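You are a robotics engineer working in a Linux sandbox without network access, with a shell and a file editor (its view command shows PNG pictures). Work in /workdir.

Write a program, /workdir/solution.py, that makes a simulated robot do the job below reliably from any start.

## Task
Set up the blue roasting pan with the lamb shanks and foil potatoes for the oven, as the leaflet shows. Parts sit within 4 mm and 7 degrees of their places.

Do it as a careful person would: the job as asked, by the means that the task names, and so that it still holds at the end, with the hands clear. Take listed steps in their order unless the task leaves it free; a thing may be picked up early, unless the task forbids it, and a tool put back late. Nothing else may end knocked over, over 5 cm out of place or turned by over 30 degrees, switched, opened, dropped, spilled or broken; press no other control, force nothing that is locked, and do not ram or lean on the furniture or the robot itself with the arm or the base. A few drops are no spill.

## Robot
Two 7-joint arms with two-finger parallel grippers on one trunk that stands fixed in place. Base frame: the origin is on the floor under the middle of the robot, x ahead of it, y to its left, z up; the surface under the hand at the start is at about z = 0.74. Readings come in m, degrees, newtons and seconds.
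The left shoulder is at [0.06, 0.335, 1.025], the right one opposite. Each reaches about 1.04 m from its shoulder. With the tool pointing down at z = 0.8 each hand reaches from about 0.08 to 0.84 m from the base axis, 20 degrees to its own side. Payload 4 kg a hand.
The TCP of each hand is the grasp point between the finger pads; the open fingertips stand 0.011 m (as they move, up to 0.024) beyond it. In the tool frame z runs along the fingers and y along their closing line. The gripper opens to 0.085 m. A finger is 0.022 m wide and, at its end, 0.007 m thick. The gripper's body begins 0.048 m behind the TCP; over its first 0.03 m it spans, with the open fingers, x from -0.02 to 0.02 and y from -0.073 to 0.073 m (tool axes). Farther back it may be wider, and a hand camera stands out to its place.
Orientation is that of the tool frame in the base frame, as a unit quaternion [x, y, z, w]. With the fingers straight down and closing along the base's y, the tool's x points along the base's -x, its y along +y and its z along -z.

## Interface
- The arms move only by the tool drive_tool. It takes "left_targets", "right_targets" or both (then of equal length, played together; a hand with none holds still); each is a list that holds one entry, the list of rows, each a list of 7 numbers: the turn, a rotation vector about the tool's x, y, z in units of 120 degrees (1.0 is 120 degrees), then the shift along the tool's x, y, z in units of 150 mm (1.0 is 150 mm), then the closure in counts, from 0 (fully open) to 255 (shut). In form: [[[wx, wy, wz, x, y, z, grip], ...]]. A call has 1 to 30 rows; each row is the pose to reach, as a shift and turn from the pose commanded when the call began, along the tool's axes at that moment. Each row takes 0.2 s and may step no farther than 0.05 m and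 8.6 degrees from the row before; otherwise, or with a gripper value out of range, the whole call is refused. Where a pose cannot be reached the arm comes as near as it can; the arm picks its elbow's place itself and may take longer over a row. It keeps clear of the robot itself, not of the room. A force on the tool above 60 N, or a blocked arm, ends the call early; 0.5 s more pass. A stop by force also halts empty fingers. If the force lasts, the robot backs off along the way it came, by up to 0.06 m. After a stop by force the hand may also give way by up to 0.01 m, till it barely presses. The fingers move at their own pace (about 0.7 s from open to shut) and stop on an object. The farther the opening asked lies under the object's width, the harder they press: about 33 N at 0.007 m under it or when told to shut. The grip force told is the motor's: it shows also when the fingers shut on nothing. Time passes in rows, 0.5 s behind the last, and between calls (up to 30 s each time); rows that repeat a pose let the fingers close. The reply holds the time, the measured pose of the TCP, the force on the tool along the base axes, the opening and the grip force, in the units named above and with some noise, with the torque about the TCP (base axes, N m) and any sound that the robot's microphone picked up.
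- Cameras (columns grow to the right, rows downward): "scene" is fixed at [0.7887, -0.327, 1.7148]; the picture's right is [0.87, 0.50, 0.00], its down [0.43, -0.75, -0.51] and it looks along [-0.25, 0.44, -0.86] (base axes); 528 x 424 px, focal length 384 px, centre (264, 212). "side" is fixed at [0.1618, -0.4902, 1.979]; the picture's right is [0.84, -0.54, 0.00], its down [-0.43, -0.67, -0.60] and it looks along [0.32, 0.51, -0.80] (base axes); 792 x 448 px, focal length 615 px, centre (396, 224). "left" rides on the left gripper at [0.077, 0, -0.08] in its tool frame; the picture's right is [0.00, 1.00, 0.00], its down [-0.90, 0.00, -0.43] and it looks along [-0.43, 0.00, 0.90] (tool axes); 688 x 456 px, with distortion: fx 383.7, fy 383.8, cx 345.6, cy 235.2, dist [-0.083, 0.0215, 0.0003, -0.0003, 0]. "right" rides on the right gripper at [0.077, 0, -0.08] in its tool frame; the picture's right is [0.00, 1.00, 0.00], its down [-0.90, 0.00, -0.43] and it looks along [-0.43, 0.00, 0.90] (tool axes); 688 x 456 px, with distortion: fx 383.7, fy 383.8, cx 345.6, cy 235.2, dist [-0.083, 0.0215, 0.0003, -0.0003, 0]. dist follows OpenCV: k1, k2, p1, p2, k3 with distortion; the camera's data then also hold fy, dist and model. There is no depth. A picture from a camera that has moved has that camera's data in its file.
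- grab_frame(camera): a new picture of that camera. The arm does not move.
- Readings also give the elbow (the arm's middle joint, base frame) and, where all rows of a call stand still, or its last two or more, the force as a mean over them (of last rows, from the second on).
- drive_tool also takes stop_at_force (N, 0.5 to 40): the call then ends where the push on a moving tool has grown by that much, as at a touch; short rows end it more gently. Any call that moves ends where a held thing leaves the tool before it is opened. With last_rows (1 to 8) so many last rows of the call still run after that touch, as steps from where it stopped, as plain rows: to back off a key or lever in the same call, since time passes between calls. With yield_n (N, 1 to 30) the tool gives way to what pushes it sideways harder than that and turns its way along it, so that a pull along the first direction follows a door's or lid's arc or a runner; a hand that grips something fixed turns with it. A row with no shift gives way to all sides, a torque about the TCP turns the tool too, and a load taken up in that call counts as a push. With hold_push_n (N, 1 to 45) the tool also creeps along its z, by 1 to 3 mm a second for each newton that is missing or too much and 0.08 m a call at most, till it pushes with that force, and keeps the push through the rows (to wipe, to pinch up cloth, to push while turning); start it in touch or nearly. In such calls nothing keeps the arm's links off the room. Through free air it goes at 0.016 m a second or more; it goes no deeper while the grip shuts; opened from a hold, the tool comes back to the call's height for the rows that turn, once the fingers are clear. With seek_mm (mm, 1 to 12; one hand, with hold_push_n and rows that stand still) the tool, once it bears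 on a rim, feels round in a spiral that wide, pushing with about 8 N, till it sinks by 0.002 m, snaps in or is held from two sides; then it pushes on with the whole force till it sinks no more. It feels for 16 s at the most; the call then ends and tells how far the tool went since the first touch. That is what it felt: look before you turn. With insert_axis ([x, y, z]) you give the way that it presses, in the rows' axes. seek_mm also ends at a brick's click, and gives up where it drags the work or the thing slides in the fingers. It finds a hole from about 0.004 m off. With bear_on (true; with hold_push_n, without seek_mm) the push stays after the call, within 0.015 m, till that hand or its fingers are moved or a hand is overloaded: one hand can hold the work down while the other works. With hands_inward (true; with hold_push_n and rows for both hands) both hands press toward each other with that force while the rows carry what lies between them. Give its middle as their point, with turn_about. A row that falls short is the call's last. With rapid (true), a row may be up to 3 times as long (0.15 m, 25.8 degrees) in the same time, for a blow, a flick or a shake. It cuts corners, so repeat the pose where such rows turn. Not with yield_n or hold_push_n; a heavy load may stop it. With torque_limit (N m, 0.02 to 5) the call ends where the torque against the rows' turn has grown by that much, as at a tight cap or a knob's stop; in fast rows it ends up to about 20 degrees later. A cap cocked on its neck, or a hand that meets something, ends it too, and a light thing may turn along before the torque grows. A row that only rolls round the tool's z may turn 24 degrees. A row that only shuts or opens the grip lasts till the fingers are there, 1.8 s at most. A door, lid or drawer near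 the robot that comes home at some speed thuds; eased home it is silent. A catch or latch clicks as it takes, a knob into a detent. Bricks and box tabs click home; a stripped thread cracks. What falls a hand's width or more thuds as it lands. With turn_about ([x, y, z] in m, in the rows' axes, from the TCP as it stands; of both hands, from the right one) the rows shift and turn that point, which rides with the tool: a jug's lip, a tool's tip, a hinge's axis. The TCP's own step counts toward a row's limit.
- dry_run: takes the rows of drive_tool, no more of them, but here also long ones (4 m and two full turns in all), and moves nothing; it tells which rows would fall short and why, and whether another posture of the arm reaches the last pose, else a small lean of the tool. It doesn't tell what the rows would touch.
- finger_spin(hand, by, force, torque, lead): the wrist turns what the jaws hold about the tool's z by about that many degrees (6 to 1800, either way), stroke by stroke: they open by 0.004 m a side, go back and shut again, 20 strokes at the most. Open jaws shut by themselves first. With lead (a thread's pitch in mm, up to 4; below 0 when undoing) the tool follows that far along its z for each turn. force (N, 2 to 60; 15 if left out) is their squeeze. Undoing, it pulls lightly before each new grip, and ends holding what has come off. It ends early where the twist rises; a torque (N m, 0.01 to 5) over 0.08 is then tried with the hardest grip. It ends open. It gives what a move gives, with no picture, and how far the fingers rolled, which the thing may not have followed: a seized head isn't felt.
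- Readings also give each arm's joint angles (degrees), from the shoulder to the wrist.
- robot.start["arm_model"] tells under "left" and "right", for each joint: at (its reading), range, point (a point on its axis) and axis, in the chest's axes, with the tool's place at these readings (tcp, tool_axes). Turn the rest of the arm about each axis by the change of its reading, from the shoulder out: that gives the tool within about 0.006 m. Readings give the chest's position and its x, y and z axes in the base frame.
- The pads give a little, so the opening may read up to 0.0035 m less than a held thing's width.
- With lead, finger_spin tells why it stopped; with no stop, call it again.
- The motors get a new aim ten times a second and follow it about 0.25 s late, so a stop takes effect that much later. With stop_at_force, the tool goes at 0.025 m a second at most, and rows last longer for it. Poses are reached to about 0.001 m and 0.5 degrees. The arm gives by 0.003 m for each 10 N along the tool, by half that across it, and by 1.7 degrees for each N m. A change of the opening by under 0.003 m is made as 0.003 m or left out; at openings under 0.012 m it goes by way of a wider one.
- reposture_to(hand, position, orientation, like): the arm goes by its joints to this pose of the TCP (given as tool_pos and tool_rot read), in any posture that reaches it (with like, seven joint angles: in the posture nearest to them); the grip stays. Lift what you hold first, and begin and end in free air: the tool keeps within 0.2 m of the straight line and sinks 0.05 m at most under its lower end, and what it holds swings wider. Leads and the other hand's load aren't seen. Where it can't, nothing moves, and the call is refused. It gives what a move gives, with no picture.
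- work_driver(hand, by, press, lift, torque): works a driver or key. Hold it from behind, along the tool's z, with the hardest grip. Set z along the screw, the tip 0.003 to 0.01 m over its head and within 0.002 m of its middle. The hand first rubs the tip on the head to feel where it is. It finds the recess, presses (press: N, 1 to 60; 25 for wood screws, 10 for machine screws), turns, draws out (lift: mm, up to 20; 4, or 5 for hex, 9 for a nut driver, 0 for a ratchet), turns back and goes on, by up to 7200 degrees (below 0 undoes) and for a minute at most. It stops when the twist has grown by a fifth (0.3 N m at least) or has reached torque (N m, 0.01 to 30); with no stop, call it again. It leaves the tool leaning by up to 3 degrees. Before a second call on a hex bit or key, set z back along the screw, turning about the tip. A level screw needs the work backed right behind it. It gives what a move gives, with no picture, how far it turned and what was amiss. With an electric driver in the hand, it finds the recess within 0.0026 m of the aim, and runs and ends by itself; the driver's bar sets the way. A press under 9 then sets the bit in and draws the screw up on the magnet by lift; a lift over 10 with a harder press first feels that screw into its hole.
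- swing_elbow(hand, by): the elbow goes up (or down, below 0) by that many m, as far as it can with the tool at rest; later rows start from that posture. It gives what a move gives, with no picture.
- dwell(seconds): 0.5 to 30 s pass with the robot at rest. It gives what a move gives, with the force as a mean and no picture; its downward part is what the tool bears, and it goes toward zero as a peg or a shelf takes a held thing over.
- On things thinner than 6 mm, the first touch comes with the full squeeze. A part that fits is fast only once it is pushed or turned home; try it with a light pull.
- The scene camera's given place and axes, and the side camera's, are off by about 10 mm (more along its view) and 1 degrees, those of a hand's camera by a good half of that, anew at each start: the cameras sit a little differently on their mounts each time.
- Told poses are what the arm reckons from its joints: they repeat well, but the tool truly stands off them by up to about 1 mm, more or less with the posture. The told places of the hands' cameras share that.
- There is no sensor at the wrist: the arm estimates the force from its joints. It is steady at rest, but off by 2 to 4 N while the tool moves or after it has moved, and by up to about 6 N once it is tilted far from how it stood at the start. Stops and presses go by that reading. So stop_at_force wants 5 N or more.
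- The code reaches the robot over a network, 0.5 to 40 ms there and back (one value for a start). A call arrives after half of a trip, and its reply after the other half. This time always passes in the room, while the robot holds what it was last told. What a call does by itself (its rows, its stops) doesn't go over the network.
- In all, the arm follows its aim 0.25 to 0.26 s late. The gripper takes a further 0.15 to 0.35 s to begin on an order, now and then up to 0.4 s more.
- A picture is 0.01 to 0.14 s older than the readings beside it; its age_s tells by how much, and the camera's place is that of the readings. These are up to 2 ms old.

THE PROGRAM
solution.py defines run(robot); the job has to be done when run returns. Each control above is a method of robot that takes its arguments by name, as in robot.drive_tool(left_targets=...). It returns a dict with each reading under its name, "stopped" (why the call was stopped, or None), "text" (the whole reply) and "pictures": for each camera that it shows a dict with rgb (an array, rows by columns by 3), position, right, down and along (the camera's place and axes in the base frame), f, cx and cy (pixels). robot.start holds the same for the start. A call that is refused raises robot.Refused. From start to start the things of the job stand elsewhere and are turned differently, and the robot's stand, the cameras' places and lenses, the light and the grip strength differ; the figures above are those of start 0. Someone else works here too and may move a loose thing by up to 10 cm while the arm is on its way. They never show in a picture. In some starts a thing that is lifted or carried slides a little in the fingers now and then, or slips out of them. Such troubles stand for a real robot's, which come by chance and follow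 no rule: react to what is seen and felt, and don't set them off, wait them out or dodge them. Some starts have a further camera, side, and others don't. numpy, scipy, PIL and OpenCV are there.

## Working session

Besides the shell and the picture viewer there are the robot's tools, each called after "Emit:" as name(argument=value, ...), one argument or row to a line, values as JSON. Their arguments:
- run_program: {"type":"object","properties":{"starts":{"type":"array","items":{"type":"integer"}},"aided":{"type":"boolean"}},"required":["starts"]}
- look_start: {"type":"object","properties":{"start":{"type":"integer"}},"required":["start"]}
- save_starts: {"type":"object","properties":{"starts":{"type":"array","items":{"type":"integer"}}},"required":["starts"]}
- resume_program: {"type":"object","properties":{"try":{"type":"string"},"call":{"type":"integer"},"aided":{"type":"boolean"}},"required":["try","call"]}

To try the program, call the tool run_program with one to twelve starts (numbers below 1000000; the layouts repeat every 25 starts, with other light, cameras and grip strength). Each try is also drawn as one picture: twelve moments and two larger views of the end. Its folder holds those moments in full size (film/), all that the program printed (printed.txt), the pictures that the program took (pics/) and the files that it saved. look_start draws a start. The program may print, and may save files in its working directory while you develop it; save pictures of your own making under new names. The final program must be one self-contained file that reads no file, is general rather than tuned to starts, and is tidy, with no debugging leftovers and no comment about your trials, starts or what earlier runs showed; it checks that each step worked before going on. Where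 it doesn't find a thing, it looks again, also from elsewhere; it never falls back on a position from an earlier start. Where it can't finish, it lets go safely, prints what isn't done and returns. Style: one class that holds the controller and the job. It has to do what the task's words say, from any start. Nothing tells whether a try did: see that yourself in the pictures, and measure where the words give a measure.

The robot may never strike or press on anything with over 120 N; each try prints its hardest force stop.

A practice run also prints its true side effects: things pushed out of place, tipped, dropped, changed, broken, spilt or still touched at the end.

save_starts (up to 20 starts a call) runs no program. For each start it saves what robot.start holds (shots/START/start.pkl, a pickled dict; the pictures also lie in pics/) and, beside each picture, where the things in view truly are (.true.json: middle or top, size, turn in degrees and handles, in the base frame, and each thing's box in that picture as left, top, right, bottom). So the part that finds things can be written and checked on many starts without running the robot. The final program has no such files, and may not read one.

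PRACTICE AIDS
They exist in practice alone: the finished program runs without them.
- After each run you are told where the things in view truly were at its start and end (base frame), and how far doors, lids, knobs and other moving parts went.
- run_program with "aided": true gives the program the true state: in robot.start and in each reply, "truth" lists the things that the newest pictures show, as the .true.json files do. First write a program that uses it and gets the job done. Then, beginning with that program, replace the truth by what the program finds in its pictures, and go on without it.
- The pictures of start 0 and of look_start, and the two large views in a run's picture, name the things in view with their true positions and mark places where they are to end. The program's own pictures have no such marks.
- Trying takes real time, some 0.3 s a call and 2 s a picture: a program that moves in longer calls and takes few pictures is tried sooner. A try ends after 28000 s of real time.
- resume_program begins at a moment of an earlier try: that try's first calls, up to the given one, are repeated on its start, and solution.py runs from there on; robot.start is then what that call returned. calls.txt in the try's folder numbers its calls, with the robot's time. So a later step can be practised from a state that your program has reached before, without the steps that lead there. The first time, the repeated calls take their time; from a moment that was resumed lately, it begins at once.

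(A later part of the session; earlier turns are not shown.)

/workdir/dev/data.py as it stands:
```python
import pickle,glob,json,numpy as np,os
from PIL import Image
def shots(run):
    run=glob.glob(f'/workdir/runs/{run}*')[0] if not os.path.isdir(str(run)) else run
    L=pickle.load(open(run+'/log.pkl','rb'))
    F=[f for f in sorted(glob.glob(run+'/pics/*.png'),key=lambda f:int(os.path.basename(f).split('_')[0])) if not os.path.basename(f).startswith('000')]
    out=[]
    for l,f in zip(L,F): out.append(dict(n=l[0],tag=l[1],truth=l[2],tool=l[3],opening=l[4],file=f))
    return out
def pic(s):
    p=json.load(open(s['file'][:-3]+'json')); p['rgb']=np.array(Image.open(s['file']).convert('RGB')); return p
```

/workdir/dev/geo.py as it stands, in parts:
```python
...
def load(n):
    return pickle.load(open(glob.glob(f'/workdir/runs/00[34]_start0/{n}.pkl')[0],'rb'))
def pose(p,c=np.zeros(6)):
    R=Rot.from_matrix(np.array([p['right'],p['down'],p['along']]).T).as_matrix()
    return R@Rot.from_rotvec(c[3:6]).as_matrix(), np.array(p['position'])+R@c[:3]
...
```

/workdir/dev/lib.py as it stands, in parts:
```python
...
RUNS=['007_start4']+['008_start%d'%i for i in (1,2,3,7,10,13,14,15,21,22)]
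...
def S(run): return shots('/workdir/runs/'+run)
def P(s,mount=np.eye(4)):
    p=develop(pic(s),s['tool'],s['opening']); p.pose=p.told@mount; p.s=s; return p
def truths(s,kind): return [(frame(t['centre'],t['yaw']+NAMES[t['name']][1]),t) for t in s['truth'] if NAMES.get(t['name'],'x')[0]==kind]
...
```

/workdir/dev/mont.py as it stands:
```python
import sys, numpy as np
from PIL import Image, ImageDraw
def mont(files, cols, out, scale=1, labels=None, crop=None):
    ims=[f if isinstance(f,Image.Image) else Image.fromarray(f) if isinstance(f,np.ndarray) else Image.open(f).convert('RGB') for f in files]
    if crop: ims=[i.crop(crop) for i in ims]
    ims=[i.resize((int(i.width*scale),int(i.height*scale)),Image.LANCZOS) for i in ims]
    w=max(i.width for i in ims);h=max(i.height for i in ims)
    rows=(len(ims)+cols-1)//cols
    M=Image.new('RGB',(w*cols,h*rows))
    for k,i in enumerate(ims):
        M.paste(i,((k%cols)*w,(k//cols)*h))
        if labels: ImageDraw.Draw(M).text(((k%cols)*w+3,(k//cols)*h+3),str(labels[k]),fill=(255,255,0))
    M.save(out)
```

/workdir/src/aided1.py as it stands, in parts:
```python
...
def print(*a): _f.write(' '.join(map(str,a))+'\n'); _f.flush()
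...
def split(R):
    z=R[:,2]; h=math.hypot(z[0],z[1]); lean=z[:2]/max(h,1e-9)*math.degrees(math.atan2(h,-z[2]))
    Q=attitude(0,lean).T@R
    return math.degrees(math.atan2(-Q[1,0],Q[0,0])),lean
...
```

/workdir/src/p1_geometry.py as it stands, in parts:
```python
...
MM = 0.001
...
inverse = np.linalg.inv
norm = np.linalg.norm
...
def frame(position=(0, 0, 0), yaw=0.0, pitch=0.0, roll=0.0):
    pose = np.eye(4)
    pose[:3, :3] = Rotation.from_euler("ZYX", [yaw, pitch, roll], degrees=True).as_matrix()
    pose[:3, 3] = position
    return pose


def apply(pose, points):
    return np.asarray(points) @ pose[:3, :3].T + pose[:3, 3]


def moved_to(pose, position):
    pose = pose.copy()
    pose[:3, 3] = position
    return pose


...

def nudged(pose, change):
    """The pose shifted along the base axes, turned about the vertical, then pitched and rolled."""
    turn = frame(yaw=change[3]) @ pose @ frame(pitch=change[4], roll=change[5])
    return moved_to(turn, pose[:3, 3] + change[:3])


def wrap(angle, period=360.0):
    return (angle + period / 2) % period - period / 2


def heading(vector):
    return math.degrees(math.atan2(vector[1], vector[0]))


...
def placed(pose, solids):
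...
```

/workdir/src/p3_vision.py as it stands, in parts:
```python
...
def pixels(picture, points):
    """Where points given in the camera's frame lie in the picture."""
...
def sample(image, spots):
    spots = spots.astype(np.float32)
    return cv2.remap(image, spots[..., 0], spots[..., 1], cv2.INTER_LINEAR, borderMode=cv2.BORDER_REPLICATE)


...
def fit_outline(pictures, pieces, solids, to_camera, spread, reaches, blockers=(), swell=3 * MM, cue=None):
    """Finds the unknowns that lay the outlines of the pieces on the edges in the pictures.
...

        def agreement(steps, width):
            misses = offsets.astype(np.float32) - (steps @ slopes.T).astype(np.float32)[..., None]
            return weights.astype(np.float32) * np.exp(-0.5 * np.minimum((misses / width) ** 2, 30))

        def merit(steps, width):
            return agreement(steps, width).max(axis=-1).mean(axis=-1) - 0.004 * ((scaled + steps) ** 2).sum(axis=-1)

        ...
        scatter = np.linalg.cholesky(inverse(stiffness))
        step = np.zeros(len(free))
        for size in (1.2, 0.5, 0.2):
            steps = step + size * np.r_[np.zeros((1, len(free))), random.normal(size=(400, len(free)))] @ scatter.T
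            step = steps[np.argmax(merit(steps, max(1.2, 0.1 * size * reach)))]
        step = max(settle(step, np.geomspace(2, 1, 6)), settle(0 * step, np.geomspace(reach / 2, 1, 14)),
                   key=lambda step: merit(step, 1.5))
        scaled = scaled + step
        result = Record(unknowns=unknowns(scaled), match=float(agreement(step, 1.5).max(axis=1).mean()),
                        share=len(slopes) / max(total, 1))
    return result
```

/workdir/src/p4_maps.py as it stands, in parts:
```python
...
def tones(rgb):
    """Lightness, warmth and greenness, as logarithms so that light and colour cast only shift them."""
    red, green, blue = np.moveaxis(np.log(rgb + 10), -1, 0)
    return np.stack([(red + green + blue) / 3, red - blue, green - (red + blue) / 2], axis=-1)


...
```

View /workdir/view/a.png

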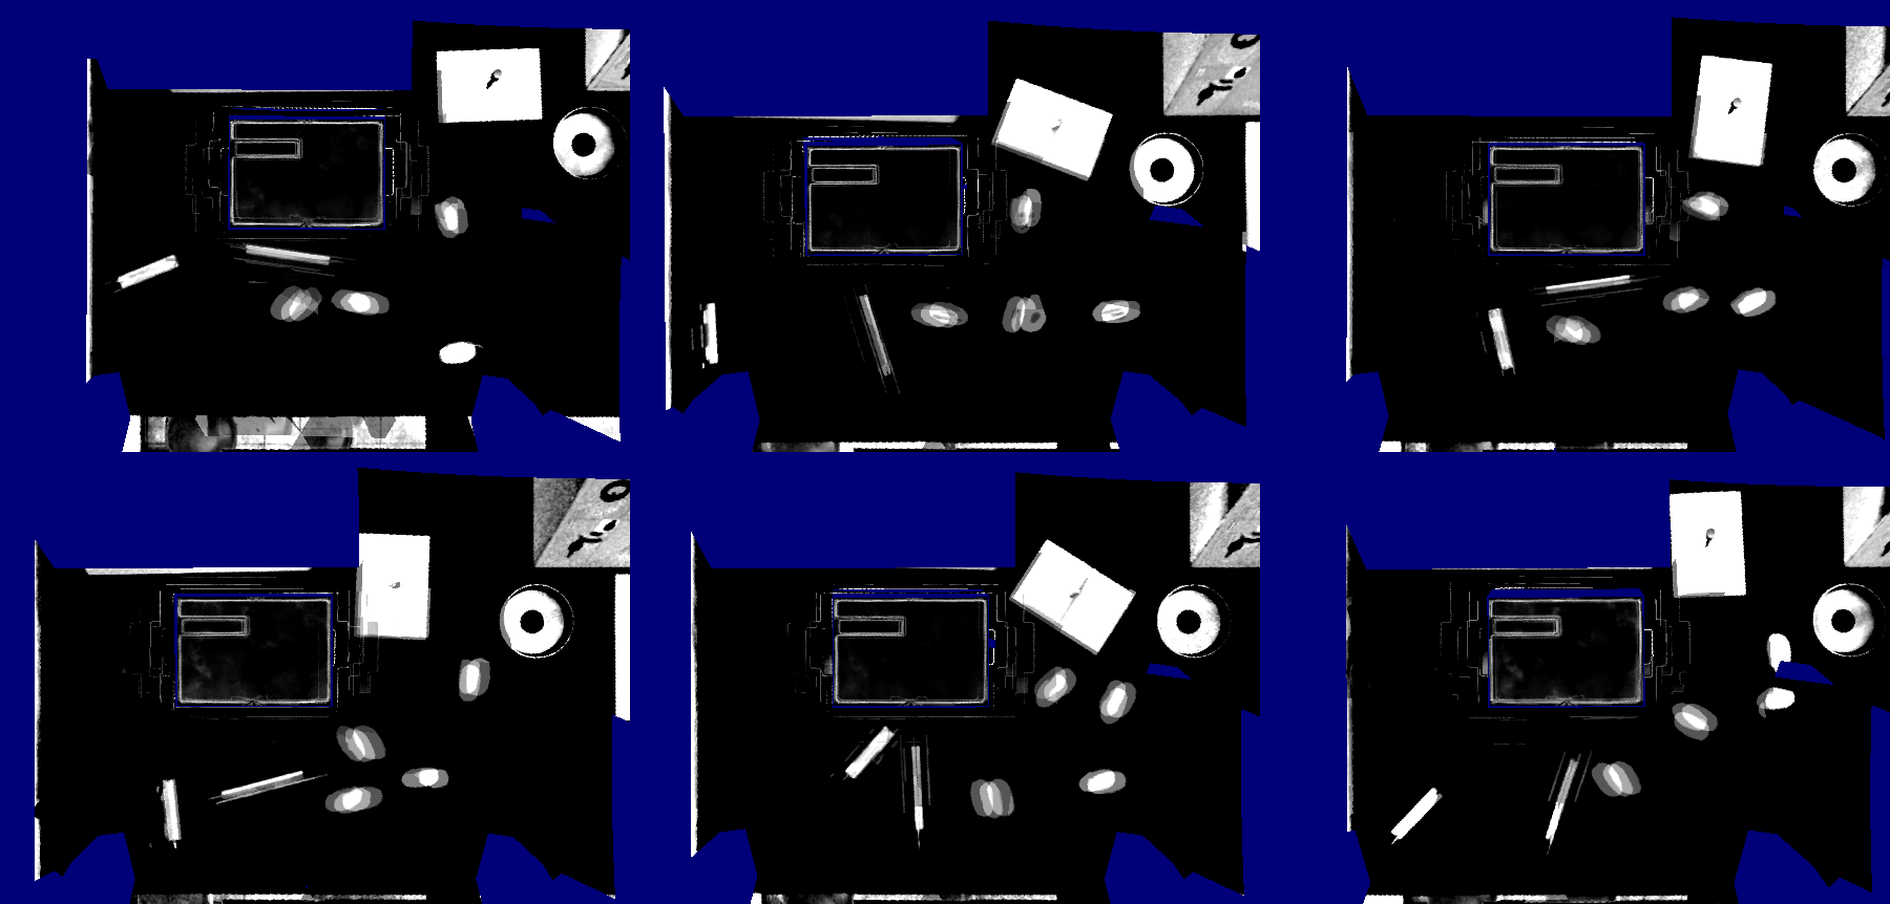

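```bash
cd /workdir; python3 - <<'E'
s=open('src/p1_geometry.py').read()
a=s.index('def nudged'); b=s.index('def wrap')
s=s[:a]+'''def nudged(pose, change):
    """The pose after a shift (three numbers) and a yaw, pitch and roll, all in its own axes."""
    return pose @ frame(change[:3], *change[3:])


'''+s[b:]
open('src/p1_geometry.py','w').write(s)
s=open('src/p3_vision.py').read()
s=s.replace('''
        def agreement(steps, width):''','''        leverage = np.sqrt(np.einsum("nk,kl,nl->n", slopes, inverse(slopes.T @ slopes + np.eye(len(free))), slopes))
        votes = leverage / leverage.sum()

        def agreement(steps, width):''')
s=s.replace("agreement(steps, width).max(axis=-1).mean(axis=-1) -","agreement(steps, width).max(axis=-1) @ votes -")
s=s.replace("match=float(agreement(step, 1.5).max(axis=1).mean())","match=agreement(step, 1.5).max(axis=1) @ votes")
open('src/p3_vision.py','w').write(s)
E
cd dev; cat > t_fit.py <<'E'
from lib import *
cal=pickle.load(open('cal.pkl','rb')); rng=np.random.default_rng(1)
def meas(K,T,pics,sp,re,bl=()):
    sp=np.array(sp,float); sp[:3]*=MM
    r=fit_outline(pics,K.edges,K.solids,lambda u,p:inverse(p.pose)@nudged(T,u),sp,re,bl); return nudged(T,r.unknowns),r
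def err(T,G):
    D=inverse(G)@T; return [*D[:3,3]*1000,wrap(heading(D[:3,0]),180),math.degrees(math.asin(D[2,0]))]
def cen(s,p,kind): 
    L=truths(s,kind)
    return min(L,key=lambda a:norm(pixels(p,apply(inverse(p.pose),a[0][None,:3,3]))-[345,270])) if L else (None,None)
for kind in sys.argv[1:]:
  K=KINDS[kind]; E={}; t0=time.time()
  for run in RUNS:
    m,pan,_=cal[run]; sh=S(run); walls=placed(pan,PAN_WALLS)
    for i,s in enumerate(sh):
        if not s['tag'].endswith(kind): continue
        tag=s['tag'].split()[0]; p=P(s,m); G,t=cen(s,p,kind)
        if G is None or t['tilt']>10: continue
        if tag=='above' and norm(G[:3,3]-s['tool'][:3,3])>0.03: continue
        if norm(pixels(p,apply(inverse(p.pose),G[None,:3,3]))-[345,270])>130: continue
        T0=nudged(G,rng.normal(size=6)*[.003,.003,.002,3,0,0])
        add=lambda k,T,r:E.setdefault(k,[]).append(err(T,G)+[r.match,r.share,RUNS.index(run),i])
        if tag in('look','check'):
            T,r=meas(K,T0,[p],[5,5,4,5,2,0],(14,6),walls); add(tag,T,r); last=(p,T,G)
            if tag=='look': T,r=meas(K,moved_to(T0,[*T0[:2,3],G[2,3]]),[p],[5,5,0,5,0,0],(14,6),walls); add('look z',T,r)
        if tag=='hover' and norm(last[2]-G)<0.003:
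            T,r=meas(K,last[1],[p],[2,2,2,2,0,0],(10,5),walls); add('hover',T,r)
            T,r=meas(K,last[1],[p,last[0]],[3,3,4,3,2,0],(10,5),walls); add('both',T,r)
        if tag=='above':
            T0=nudged(G,rng.normal(size=6)*[.003,.0005,.003,.5,3,0])
            T,r=meas(K,T0,[p],[4,1.5,4,2,4,0],(24,12,6)); add(tag,T,r)
  print(kind,round(time.time()-t0))
  for k,e in E.items():
    e=np.array(e); print('  %-7s'%k,len(e),'mean',e[:,:5].mean(0),'sd',e[:,:5].std(0),'max',abs(e[:,:5]).max(0),'match',e[:,5].min().round(2),np.median(e[:,5]).round(2),'share',e[:,6].min().round(2))
E
python3 t_fit.py divider rest rack & python3 t_fit.py shank potato > o.txt; wait; cat o.txt
```

```text
divider 3
  look    13 mean [-0.13 -0.3  -0.86 -0.06  0.01] sd [0.65 1.57 1.2  1.18 0.33] max [1.67 5.   4.52 3.47 0.7 ] match 0.4 0.85 share 0.98
  look z  13 mean [ 0.07 -0.51  0.   -0.19  0.  ] sd [0.51 1.41 0.   0.99 0.  ] max [1.08 5.04 0.   3.37 0.  ] match 0.41 0.85 share 0.98
  hover   13 mean [-0.09 -0.52 -0.3  -0.18  0.01] sd [0.76 1.21 0.92 0.97 0.33] max [1.89 4.29 2.76 3.23 0.7 ] match 0.36 0.82 share 0.83
  both    13 mean [-0.3  -0.33 -1.53 -0.01  0.93] sd [0.83 1.49 1.45 1.19 1.27] max [1.74 4.56 4.49 3.38 2.81] match 0.37 0.82 share 0.91
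  above   11 mean [-0.82 -0.35 -1.88 -0.02  0.92] sd [1.16 0.5  2.18 0.33 2.27] max [2.58 1.34 6.62 0.78 3.97] match 0.56 0.76 share 0.34
  check   11 mean [-0.25 -0.17 -0.76  0.02  0.35] sd [0.64 0.59 0.56 0.24 0.49] max [1.69 1.09 1.57 0.51 0.89] match 0.8 0.83 share 1.0
rest 2
  look    16 mean [ 0.18 -0.06  2.03  0.06  0.06] sd [0.69 0.7  1.1  0.35 0.48] max [1.83 1.23 3.57 0.73 0.9 ] match 0.81 0.85 share 0.69
  look z  16 mean [ 0.13 -0.06  0.    0.06  0.  ] sd [0.64 0.58 0.   0.35 0.  ] max [1.71 1.17 0.   0.72 0.  ] match 0.78 0.84 share 0.69
  hover   12 mean [ 0.07  0.15  2.23 -0.06  0.09] sd [0.81 0.72 0.53 0.39 0.54] max [1.33 1.14 2.82 0.84 0.9 ] match 0.68 0.81 share 0.82
  both    12 mean [ 0.07  0.07  1.66 -0.08 -0.2 ] sd [0.7  0.71 1.02 0.37 0.46] max [1.41 1.1  3.74 0.75 1.35] match 0.66 0.79 share 0.76
  above   7 mean [-1.39  0.22  0.58  0.1  -0.52] sd [2.36 0.66 1.38 0.32 2.25] max [7.08 1.44 2.43 0.71 5.52] match 0.67 0.72 share 0.45
  check   7 mean [ 0.14  0.21  3.83  0.12 -0.05] sd [0.67 0.92 1.47 0.21 0.52] max [1.22 1.53 7.29 0.34 0.83] match 0.82 0.85 share 1.0
rack 3
  look    11 mean [-0.    0.31  0.23 -0.03  0.17] sd [0.49 0.6  1.29 0.34 0.27] max [0.85 1.84 3.55 0.58 0.89] match 0.91 0.96 share 0.74
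  look z  11 mean [ 0.03  0.23  0.   -0.03  0.  ] sd [0.47 0.39 0.   0.34 0.  ] max [0.82 0.85 0.   0.64 0.  ] match 0.89 0.94 share 0.74
  hover   10 mean [ 0.22  0.38  0.24 -0.07  0.16] sd [0.78 0.77 1.32 0.35 0.28] max [2.12 2.2  3.15 0.66 0.89] match 0.78 0.94 share 0.51
  both    10 mean [-0.02  0.37  0.13 -0.05  0.2 ] sd [0.48 0.68 1.43 0.33 0.4 ] max [0.76 2.04 3.82 0.58 1.25] match 0.8 0.94 share 0.65
  check   11 mean [-0.18  0.04 -1.52 -0.12 -0.66] sd [0.89 0.85 3.18 0.45 0.92] max [1.56 2.08 7.43 0.77 2.33] match 0.84 0.92 share 0.98
  above   5 mean [-0.14 -0.79 -1.69  0.21  0.11] sd [0.8  0.78 1.74 0.09 0.44] max [1.41 1.76 4.22 0.38 0.71] match 0.81 0.88 share 0.5
shank 4
  look    25 mean [ 1.31  0.18 -0.97 -0.2  -0.11] sd [0.61 0.6  1.46 0.32 0.56] max [2.62 1.41 3.55 0.83 1.6 ] match 0.66 0.74 share 0.95
  look z  25 mean [ 1.28  0.18  0.   -0.18  0.  ] sd [0.66 0.57 0.   0.35 0.  ] max [2.66 1.43 0.   0.89 0.  ] match 0.63 0.72 share 0.95
  hover   22 mean [ 1.03  0.05  0.66 -0.08 -0.14] sd [1.21 0.71 1.43 0.33 0.59] max [2.91 1.64 3.36 0.79 1.6 ] match 0.58 0.71 share 0.77
  both    22 mean [ 1.09  0.16  0.26 -0.16 -0.29] sd [0.67 0.53 1.21 0.39 0.98] max [2.49 1.06 2.11 0.95 2.85] match 0.56 0.69 share 0.89
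  above   18 mean [-0.71  0.61 -4.1   0.24 -0.67] sd [1.01 1.2  1.81 0.65 1.88] max [2.28 2.87 6.89 1.81 5.85] match 0.51 0.64 share 0.46
  check   17 mean [ 0.78  0.11 -1.75 -0.17 -0.58] sd [0.52 0.5  0.6  0.32 0.77] max [1.42 1.09 2.82 0.6  1.72] match 0.66 0.74 share 1.0
potato 7
  look    55 mean [-0.45  0.3  -1.94 -0.2   0.04] sd [2.34 1.91 2.45 3.85 0.15] max [ 6.45  6.21  8.35 13.03  0.59] match 0.28 0.47 share 0.77
  look z  55 mean [-0.73  0.21  0.   -0.03  0.  ] sd [2.12 1.55 0.   3.47 0.  ] max [ 4.95  5.51  0.   10.31  0.  ] match 0.3 0.45 share 0.77
  hover   52 mean [-0.26  0.09 -1.83  0.05  0.03] sd [1.83 1.7  2.41 3.72 0.15] max [ 5.89  6.34  7.57 12.91  0.59] match 0.19 0.49 share 0.86
  both    52 mean [-0.5   0.23 -2.58  0.19  0.01] sd [2.22 1.56 3.77 3.49 0.43] max [ 6.23  5.6  15.87 11.38  1.25] match 0.2 0.46 share 0.88
  above   41 mean [-0.1  -0.15  0.61  0.12  0.18] sd [1.81 0.62 1.25 0.67 2.26] max [8.72 1.26 3.25 1.47 4.63] match 0.24 0.65 share 0.58
  check   41 mean [ 0.23 -0.22  0.25 -0.47  0.03] sd [0.74 1.11 1.78 2.79 0.17] max [ 3.29  5.21  6.24 10.65  0.32] match 0.56 0.76 share 1.0
```

```bash
cd /workdir/dev; cat > t_pot.py <<'E'
from lib import *
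cal=pickle.load(open('cal.pkl','rb')); K=KINDS['potato']; A={'look':[], 'check':[]}
xs,ys=np.meshgrid(np.arange(-55,55,.3),np.arange(-40,40,.3))
for run in RUNS:
    m=cal[run][0]
    for s in S(run):
        if s['tag'] not in('look potato','check potato'): continue
        p=P(s,m)
        for T,t in truths(s,'potato'):
            v=p.pose[:3,3]-T[:3,3]; v/=norm(v)
            if t['tilt']>3 or v[2]<0.98: continue
            X=apply(T,np.c_[xs.ravel(),ys.ravel(),0*xs.ravel()]*MM); sp=pixels(p,apply(inverse(p.pose),X)).reshape(*xs.shape,2)
            A[s['tag'].split()[0]].append((sample(p.rgb,sp),run,t['yaw']))
print({k:len(v) for k,v in A.items()})
L=A['look']; ims=[np.clip(a*1.25,0,255).astype(np.uint8) for a,_,_ in L[::len(L)//14][:14]]+[np.clip(np.mean([a for a,_,_ in L],0)*1.25,0,255).astype(np.uint8)]
C=A['check']; ims+=[a.astype(np.uint8) for a,_,_ in C[::len(C)//9][:9]]+[np.mean([a for a,_,_ in C],0).astype(np.uint8)]
mont(ims,5,'../view/a.png',1)
M=np.mean([tones(a)-np.median(tones(a)[:20].reshape(-1,3),0) for a,_,_ in L],0); cy,cx=133,183
for nm,pr in (('x',(M[cy,cx:cx+180]+M[cy,cx:cx-180:-1])/2),('y',(M[cy:cy+130,cx]+M[cy:cy-130:-1,cx])/2)):
    print(nm,[(round(i*.3,1),*[round(float(v),2) for v in pr[i]]) for i in range(len(pr)-90,len(pr)-20,4)])
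E
python3 t_pot.py
```

```text
{'look': 52, 'check': 41}
x [(27.0, 0.58, -0.39, -0.05), (28.2, 0.5, -0.39, -0.05), (29.4, 0.41, -0.38, -0.06), (30.6, 0.32, -0.38, -0.06), (31.8, 0.26, -0.37, -0.06), (33.0, 0.21, -0.35, -0.06), (34.2, 0.15, -0.32, -0.06), (35.4, 0.09, -0.26, -0.06), (36.6, 0.02, -0.18, -0.05), (37.8, -0.02, -0.1, -0.03), (39.0, -0.03, -0.03, -0.01), (40.2, -0.05, 0.01, -0.0), (41.4, -0.06, 0.01, 0.0), (42.6, -0.03, 0.0, 0.0), (43.8, -0.01, 0.0, 0.0), (45.0, -0.01, 0.0, 0.0), (46.2, 0.0, 0.0, 0.0), (47.4, -0.0, 0.0, 0.0)]
y [(12.0, 0.61, -0.39, -0.04), (13.2, 0.54, -0.39, -0.05), (14.4, 0.44, -0.38, -0.05), (15.6, 0.34, -0.37, -0.06), (16.8, 0.25, -0.36, -0.06), (18.0, 0.17, -0.32, -0.06), (19.2, 0.11, -0.28, -0.06), (20.4, 0.06, -0.22, -0.05), (21.6, 0.01, -0.16, -0.04), (22.8, -0.03, -0.09, -0.03), (24.0, -0.05, -0.03, -0.02), (25.2, -0.08, 0.01, -0.01), (26.4, -0.17, 0.01, -0.0), (27.6, -0.22, -0.01, -0.0), (28.8, -0.19, -0.02, -0.0), (30.0, -0.16, -0.02, -0.0), (31.2, -0.14, -0.02, -0.0), (32.4, -0.13, -0.02, -0.0)]
```

View /workdir/view/a.png

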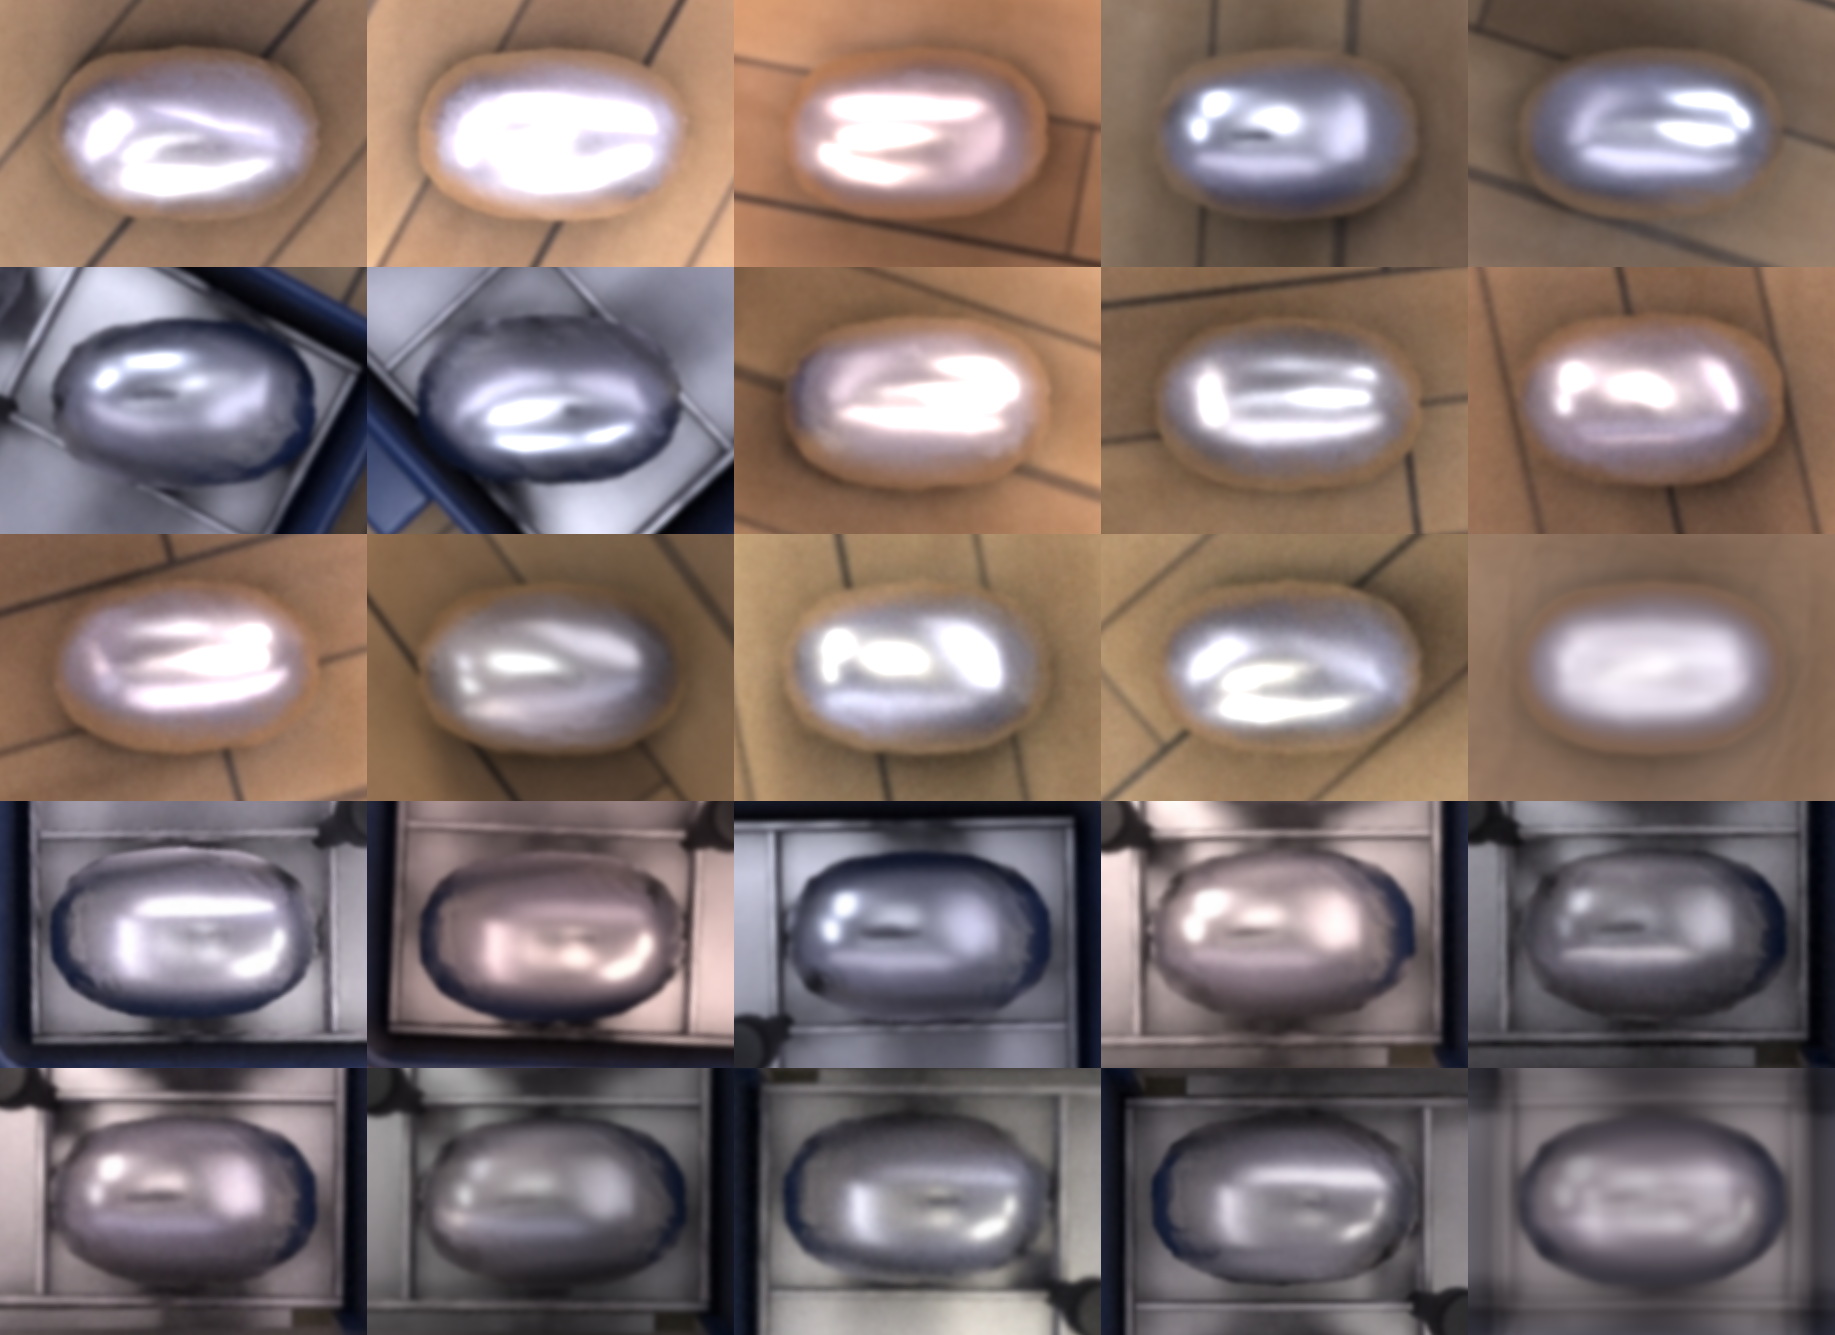

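```bash
cd /workdir; ls; ls src dev; wc -l src/*; cat src/p1_geometry.py src/p2_shapes.py
```

```text
dev
pics
runs
shots
solution.py
src
start0
view
dev:
ba.pkl
ba.py
base.py
c0.npy
cal.pkl
data.py
geo.py
layouts.py
lib.py
m1.py
m2.py
m3.py
mont.py
o.txt
prof.npy
t_ba.py
t_cal.py
t_cal2.py
t_col.py
t_det.py
t_fit.py
t_map.py
t_pot.py
t_prof.py
t_v.py
t_v2.py
t_x.py

src:
aided1.py
p1_geometry.py
p2_shapes.py
p3_vision.py
p4_maps.py
  182 src/aided1.py
  136 src/p1_geometry.py
   87 src/p2_shapes.py
  145 src/p3_vision.py
   77 src/p4_maps.py
  627 total
"""Sets up the roasting pan as the leaflet shows: divider, bone rest, rack, two shanks, four potatoes.

The left arm does the work and measures with its hand camera, which it first calibrates on the pan.
Every thing is modelled as a few convex solids. These serve to fit its outline in the pictures, to
tell what it hides, and to keep the hand clear of it. Lengths are in metres and angles in degrees;
the shapes are written in millimetres.
"""
import itertools
import math
from types import SimpleNamespace as Record

import cv2
import numpy as np
from scipy.spatial import ConvexHull
from scipy.spatial.transform import Rotation

MM = 0.001
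TABLE = 0.74
PAN_FLOOR = 5 * MM
BOARD = 10 * MM
SHOULDER = np.array([0.06, 0.335, 1.025])
WRIST = 0.3095
REACH = (0.3, 0.722)
OPEN = 0.0855
CELL = 2 * MM
DOWN = np.diag([1.0, -1.0, -1.0, 1.0])
LENS = np.array([0.077, 0.0, -0.08])
GAZE = np.array([-0.43, 0.0, 0.903])

inverse = np.linalg.inv
norm = np.linalg.norm


# ---------------------------------------------------------------- geometry

def frame(position=(0, 0, 0), yaw=0.0, pitch=0.0, roll=0.0):
    pose = np.eye(4)
    pose[:3, :3] = Rotation.from_euler("ZYX", [yaw, pitch, roll], degrees=True).as_matrix()
    pose[:3, 3] = position
    return pose


def apply(pose, points):
    return np.asarray(points) @ pose[:3, :3].T + pose[:3, 3]


def moved_to(pose, position):
    pose = pose.copy()
    pose[:3, 3] = position
    return pose


def shifted(pose, shift):
    return moved_to(pose, pose[:3, 3] + shift)


def raised(pose, height):
    return shifted(pose, [0, 0, height])


def nudged(pose, change):
    """The pose after a shift (three numbers) and a yaw, pitch and roll, all in its own axes."""
    return pose @ frame(change[:3], *change[3:])


def wrap(angle, period=360.0):
    return (angle + period / 2) % period - period / 2


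def heading(vector):
    return math.degrees(math.atan2(vector[1], vector[0]))


def towards(angle):
    return np.array([math.cos(math.radians(angle)), math.sin(math.radians(angle)), 0.0])


def between(first, second):
    return math.degrees(math.acos(np.clip(first @ second, -1, 1)))


def solid(vertices):
    """A convex solid, with its corners and its bounding planes."""
    hull = ConvexHull(np.asarray(vertices, float) * MM)
    corners = hull.points[hull.vertices]
    planes = np.unique(hull.equations.round(6), axis=0)
    middle = corners.mean(axis=0)
    return Record(corners=corners, planes=planes, middle=middle, radius=norm(corners - middle, axis=1).max())


def box(xs, ys, zs):
    return solid(list(itertools.product(xs, ys, zs)))


def lathe(profile, squash=1.0, sides=24):
    """A solid turned about x from (x, radius) pairs."""
    angles = np.arange(sides) * 2 * math.pi / sides
    return solid([(x, r * math.cos(a), squash * r * math.sin(a)) for x, r in profile for a in angles])


def placed(pose, solids):
    result = []
    for piece in solids:
        normals = piece.planes[:, :3] @ pose[:3, :3].T
        planes = np.c_[normals, piece.planes[:, 3] - normals @ pose[:3, 3]]
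        result.append(Record(corners=apply(pose, piece.corners), planes=planes,
                             middle=apply(pose, piece.middle), radius=piece.radius))
    return result


def gap(points, solids, enough=0.03):
    """The least distance from the points to the solids, below zero where they overlap."""
    least = enough
    for piece in solids:
        near = points[norm(points - piece.middle, axis=1) < piece.radius + enough]
        if len(near):
            least = min(least, (near @ piece.planes[:, :3].T + piece.planes[:, 3]).max(axis=1).min())
    return least


def hidden(points, eye, solids, swell=-0.4 * MM):
    """Which of the points are hidden from the eye by solids that are swollen by so much."""
    result = np.zeros(len(points), bool)
    for piece in solids:
        here = points @ piece.planes[:, :3].T + piece.planes[:, 3] - swell
        slope = piece.planes[:, :3] @ eye + piece.planes[:, 3] - swell - here
        crossing = -here / np.where(np.abs(slope) < 1e-12, 1e-12, slope)
        enters = np.where(slope <= -1e-12, crossing, 0).max(axis=1, initial=0)
        leaves = np.where(slope > -1e-12, crossing, 1).min(axis=1, initial=1)
        result |= enters < leaves
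    return result


def fingertip(opening):
    """How far the fingertips stand beyond the TCP."""
    return math.sqrt(0.05715 ** 2 - (opening / 2 - 0.0055) ** 2) - 0.0329


# ---------------------------------------------------------------- shapes

def finger_solids(opening):
    half, tip = opening / 2 / MM, fingertip(opening) / MM
    pad = [(0, 0), (7.5, 0), (13, 14), (13, 38), (0, 38)]
    link = [(half + 3, tip - 38), (half + 14, tip - 30), (half + 33, tip - 42), (half + 33, tip - 50),
            (70, -78), (70, -90), (5, -90), (5, -70)]
    solids = []
    for side in (-1, 1):
        solids.append(solid([(x, side * (half + y), tip - z) for x in (-11, 11) for y, z in pad]))
        solids.append(solid([(x, side * y, z) for x in (-19, 19) for y, z in link]))
    return solids


def rounded_rectangle(half_x, half_y, radius, zs):
    angles = np.radians(np.arange(0, 91, 22.5))
    return solid([(sx * (half_x - radius + radius * math.cos(a)), sy * (half_y - radius + radius * math.sin(a)), z)
                  for sx in (-1, 1) for sy in (-1, 1) for a in angles for z in zs])


PAN_LINING = rounded_rectangle(95.5, 139.5, 3, (-0.1, 0))
PAN_BODY = rounded_rectangle(107, 150, 12, (0, 46))
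PAN_WALLS = ([box((103 * s, 107 * s), (-150, 150), (-5, 47)) for s in (-1, 1)]
             + [box((-107, 107), (146 * s, 150 * s), (-5, 47)) for s in (-1, 1)])


def lid(xs, ys, z):
    return box(xs, ys, (z - 0.1, z))


TEETH = ((-58, -44), (-22, 22), (44, 58))
POTATO = lathe([(40 * math.cos(a), 0.1 + 26 * math.sin(a) ** 0.85) for a in np.linspace(0, math.pi, 17)], 24 / 26)
MEAT = lathe([(-81.5, 12), (-80, 23), (-76, 27), (-68, 29), (-55, 29.6), (-32, 29), (-15, 26.5), (0, 21.3), (29, 9.8)])
BONE = [lathe([(22, 8.6), (64, 8.6)]), lathe([(50, 6), (71, 13.2), (75, 13.2), (77.5, 9)])]
KNOB = placed(frame(pitch=-90), [lathe([(20, 8.7), (28, 8.7)]), lathe([(-24, 5), (20, 5)])])


def spread_over(xs, ys):
    return np.array(list(itertools.product(xs, ys)), float) * MM


def bar_stencil(half_x, half_y, margin):
    """Points within a rectangle, beside it and beyond its ends."""
    xs, ys = np.linspace(3 - half_x, half_x - 3, 13), np.linspace(2.5 - half_y, half_y - 2.5, 5)
    return Record(twofold=True, zones=[(1, spread_over(xs, ys)),
                                       (-0.5, spread_over(xs, [-half_y - margin, half_y + margin])),
                                       (-0.5, spread_over([-half_x - margin, half_x + margin], ys))])


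def round_stencil(profile, margin, twofold):
    """Points within an outline that is given by (x, half width) pairs, and round it."""
    xs = np.linspace(profile[0][0], profile[-1][0], 13)
    halves = np.interp(xs, *zip(*profile))
    inside = [(x, half * share) for x, half in zip(xs, halves) for share in (-1, -0.5, 0, 0.5, 1)]
    around = [(x, side * (half + margin)) for x, half in zip(xs, halves) for side in (-1, 1)]
    around += [(x, y) for x in (xs[0] - margin, xs[-1] + margin) for y in (-12, -6, 0, 6, 12)]
    return Record(twofold=twofold, zones=[(1, np.array(inside) * MM), (-1, np.array(around) * MM)])


def ring_of(half_x, half_y):
    along = np.linspace(-0.9, 0.9, 9)
    return np.vstack([spread_over(along * half_x, [-half_y, half_y]), spread_over([-half_x, half_x], along * half_y)])


PAN_STENCIL = Record(twofold=True, zones=[(1, ring_of(104, 147)), (-0.5, ring_of(80, 122)), (-0.5, ring_of(128, 175))])
KINDS = {
    "divider": Record(
        solids=[box((-101, 101), (-1.3, 1.3), (-22, 22)), box((-80, 80), (-8, 8), (-22, -20))],
        edges=[lid((-101, 101), (-1.2, 1.2), 22), lid((-80, 80), (-8, 8), -20)],
        height=22 * MM, colour="grey", level=2 * MM, stencil=bar_stencil(80, 8, 5)),
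    "rest": Record(
        solids=[box((-58, 58), (-12, 12), (-21, -16)), box((-58, 58), (-1.5, 1.5), (-21, -3))]
        + [box(xs, (-1.5, 1.5), (-3, 21)) for xs in TEETH],
        edges=[lid((-58, 58), (-12.1, 12.1), -16)] + [lid(xs, (-1.3, 1.3), 21) for xs in TEETH],
        height=21 * MM, colour="grey", level=5 * MM, stencil=bar_stencil(58, 12, 5)),
    "rack": Record(
        solids=[box((-97, 97), (-67, 67), (-28, -16))] + KNOB, edges=[lid((-97, 97), (-67, 67), -16), KNOB[0]],
        height=28 * MM, colour="grey", level=12 * MM, stencil=bar_stencil(95, 65, 8)),
    "shank": Record(
        solids=[MEAT] + BONE, edges=[MEAT] + BONE, height=29 * MM, colour="meat", level=33 * MM,
        stencil=round_stencil([(-75, 20), (-32, 24), (0, 17), (24, 7)], 12, False)),
    "potato": Record(
        solids=[POTATO], edges=[POTATO], height=24 * MM, colour="grey", level=30 * MM,
        stencil=round_stencil([(-31, 5), (-22, 14), (0, 18), (22, 14), (31, 5)], 11, True)),
}
```

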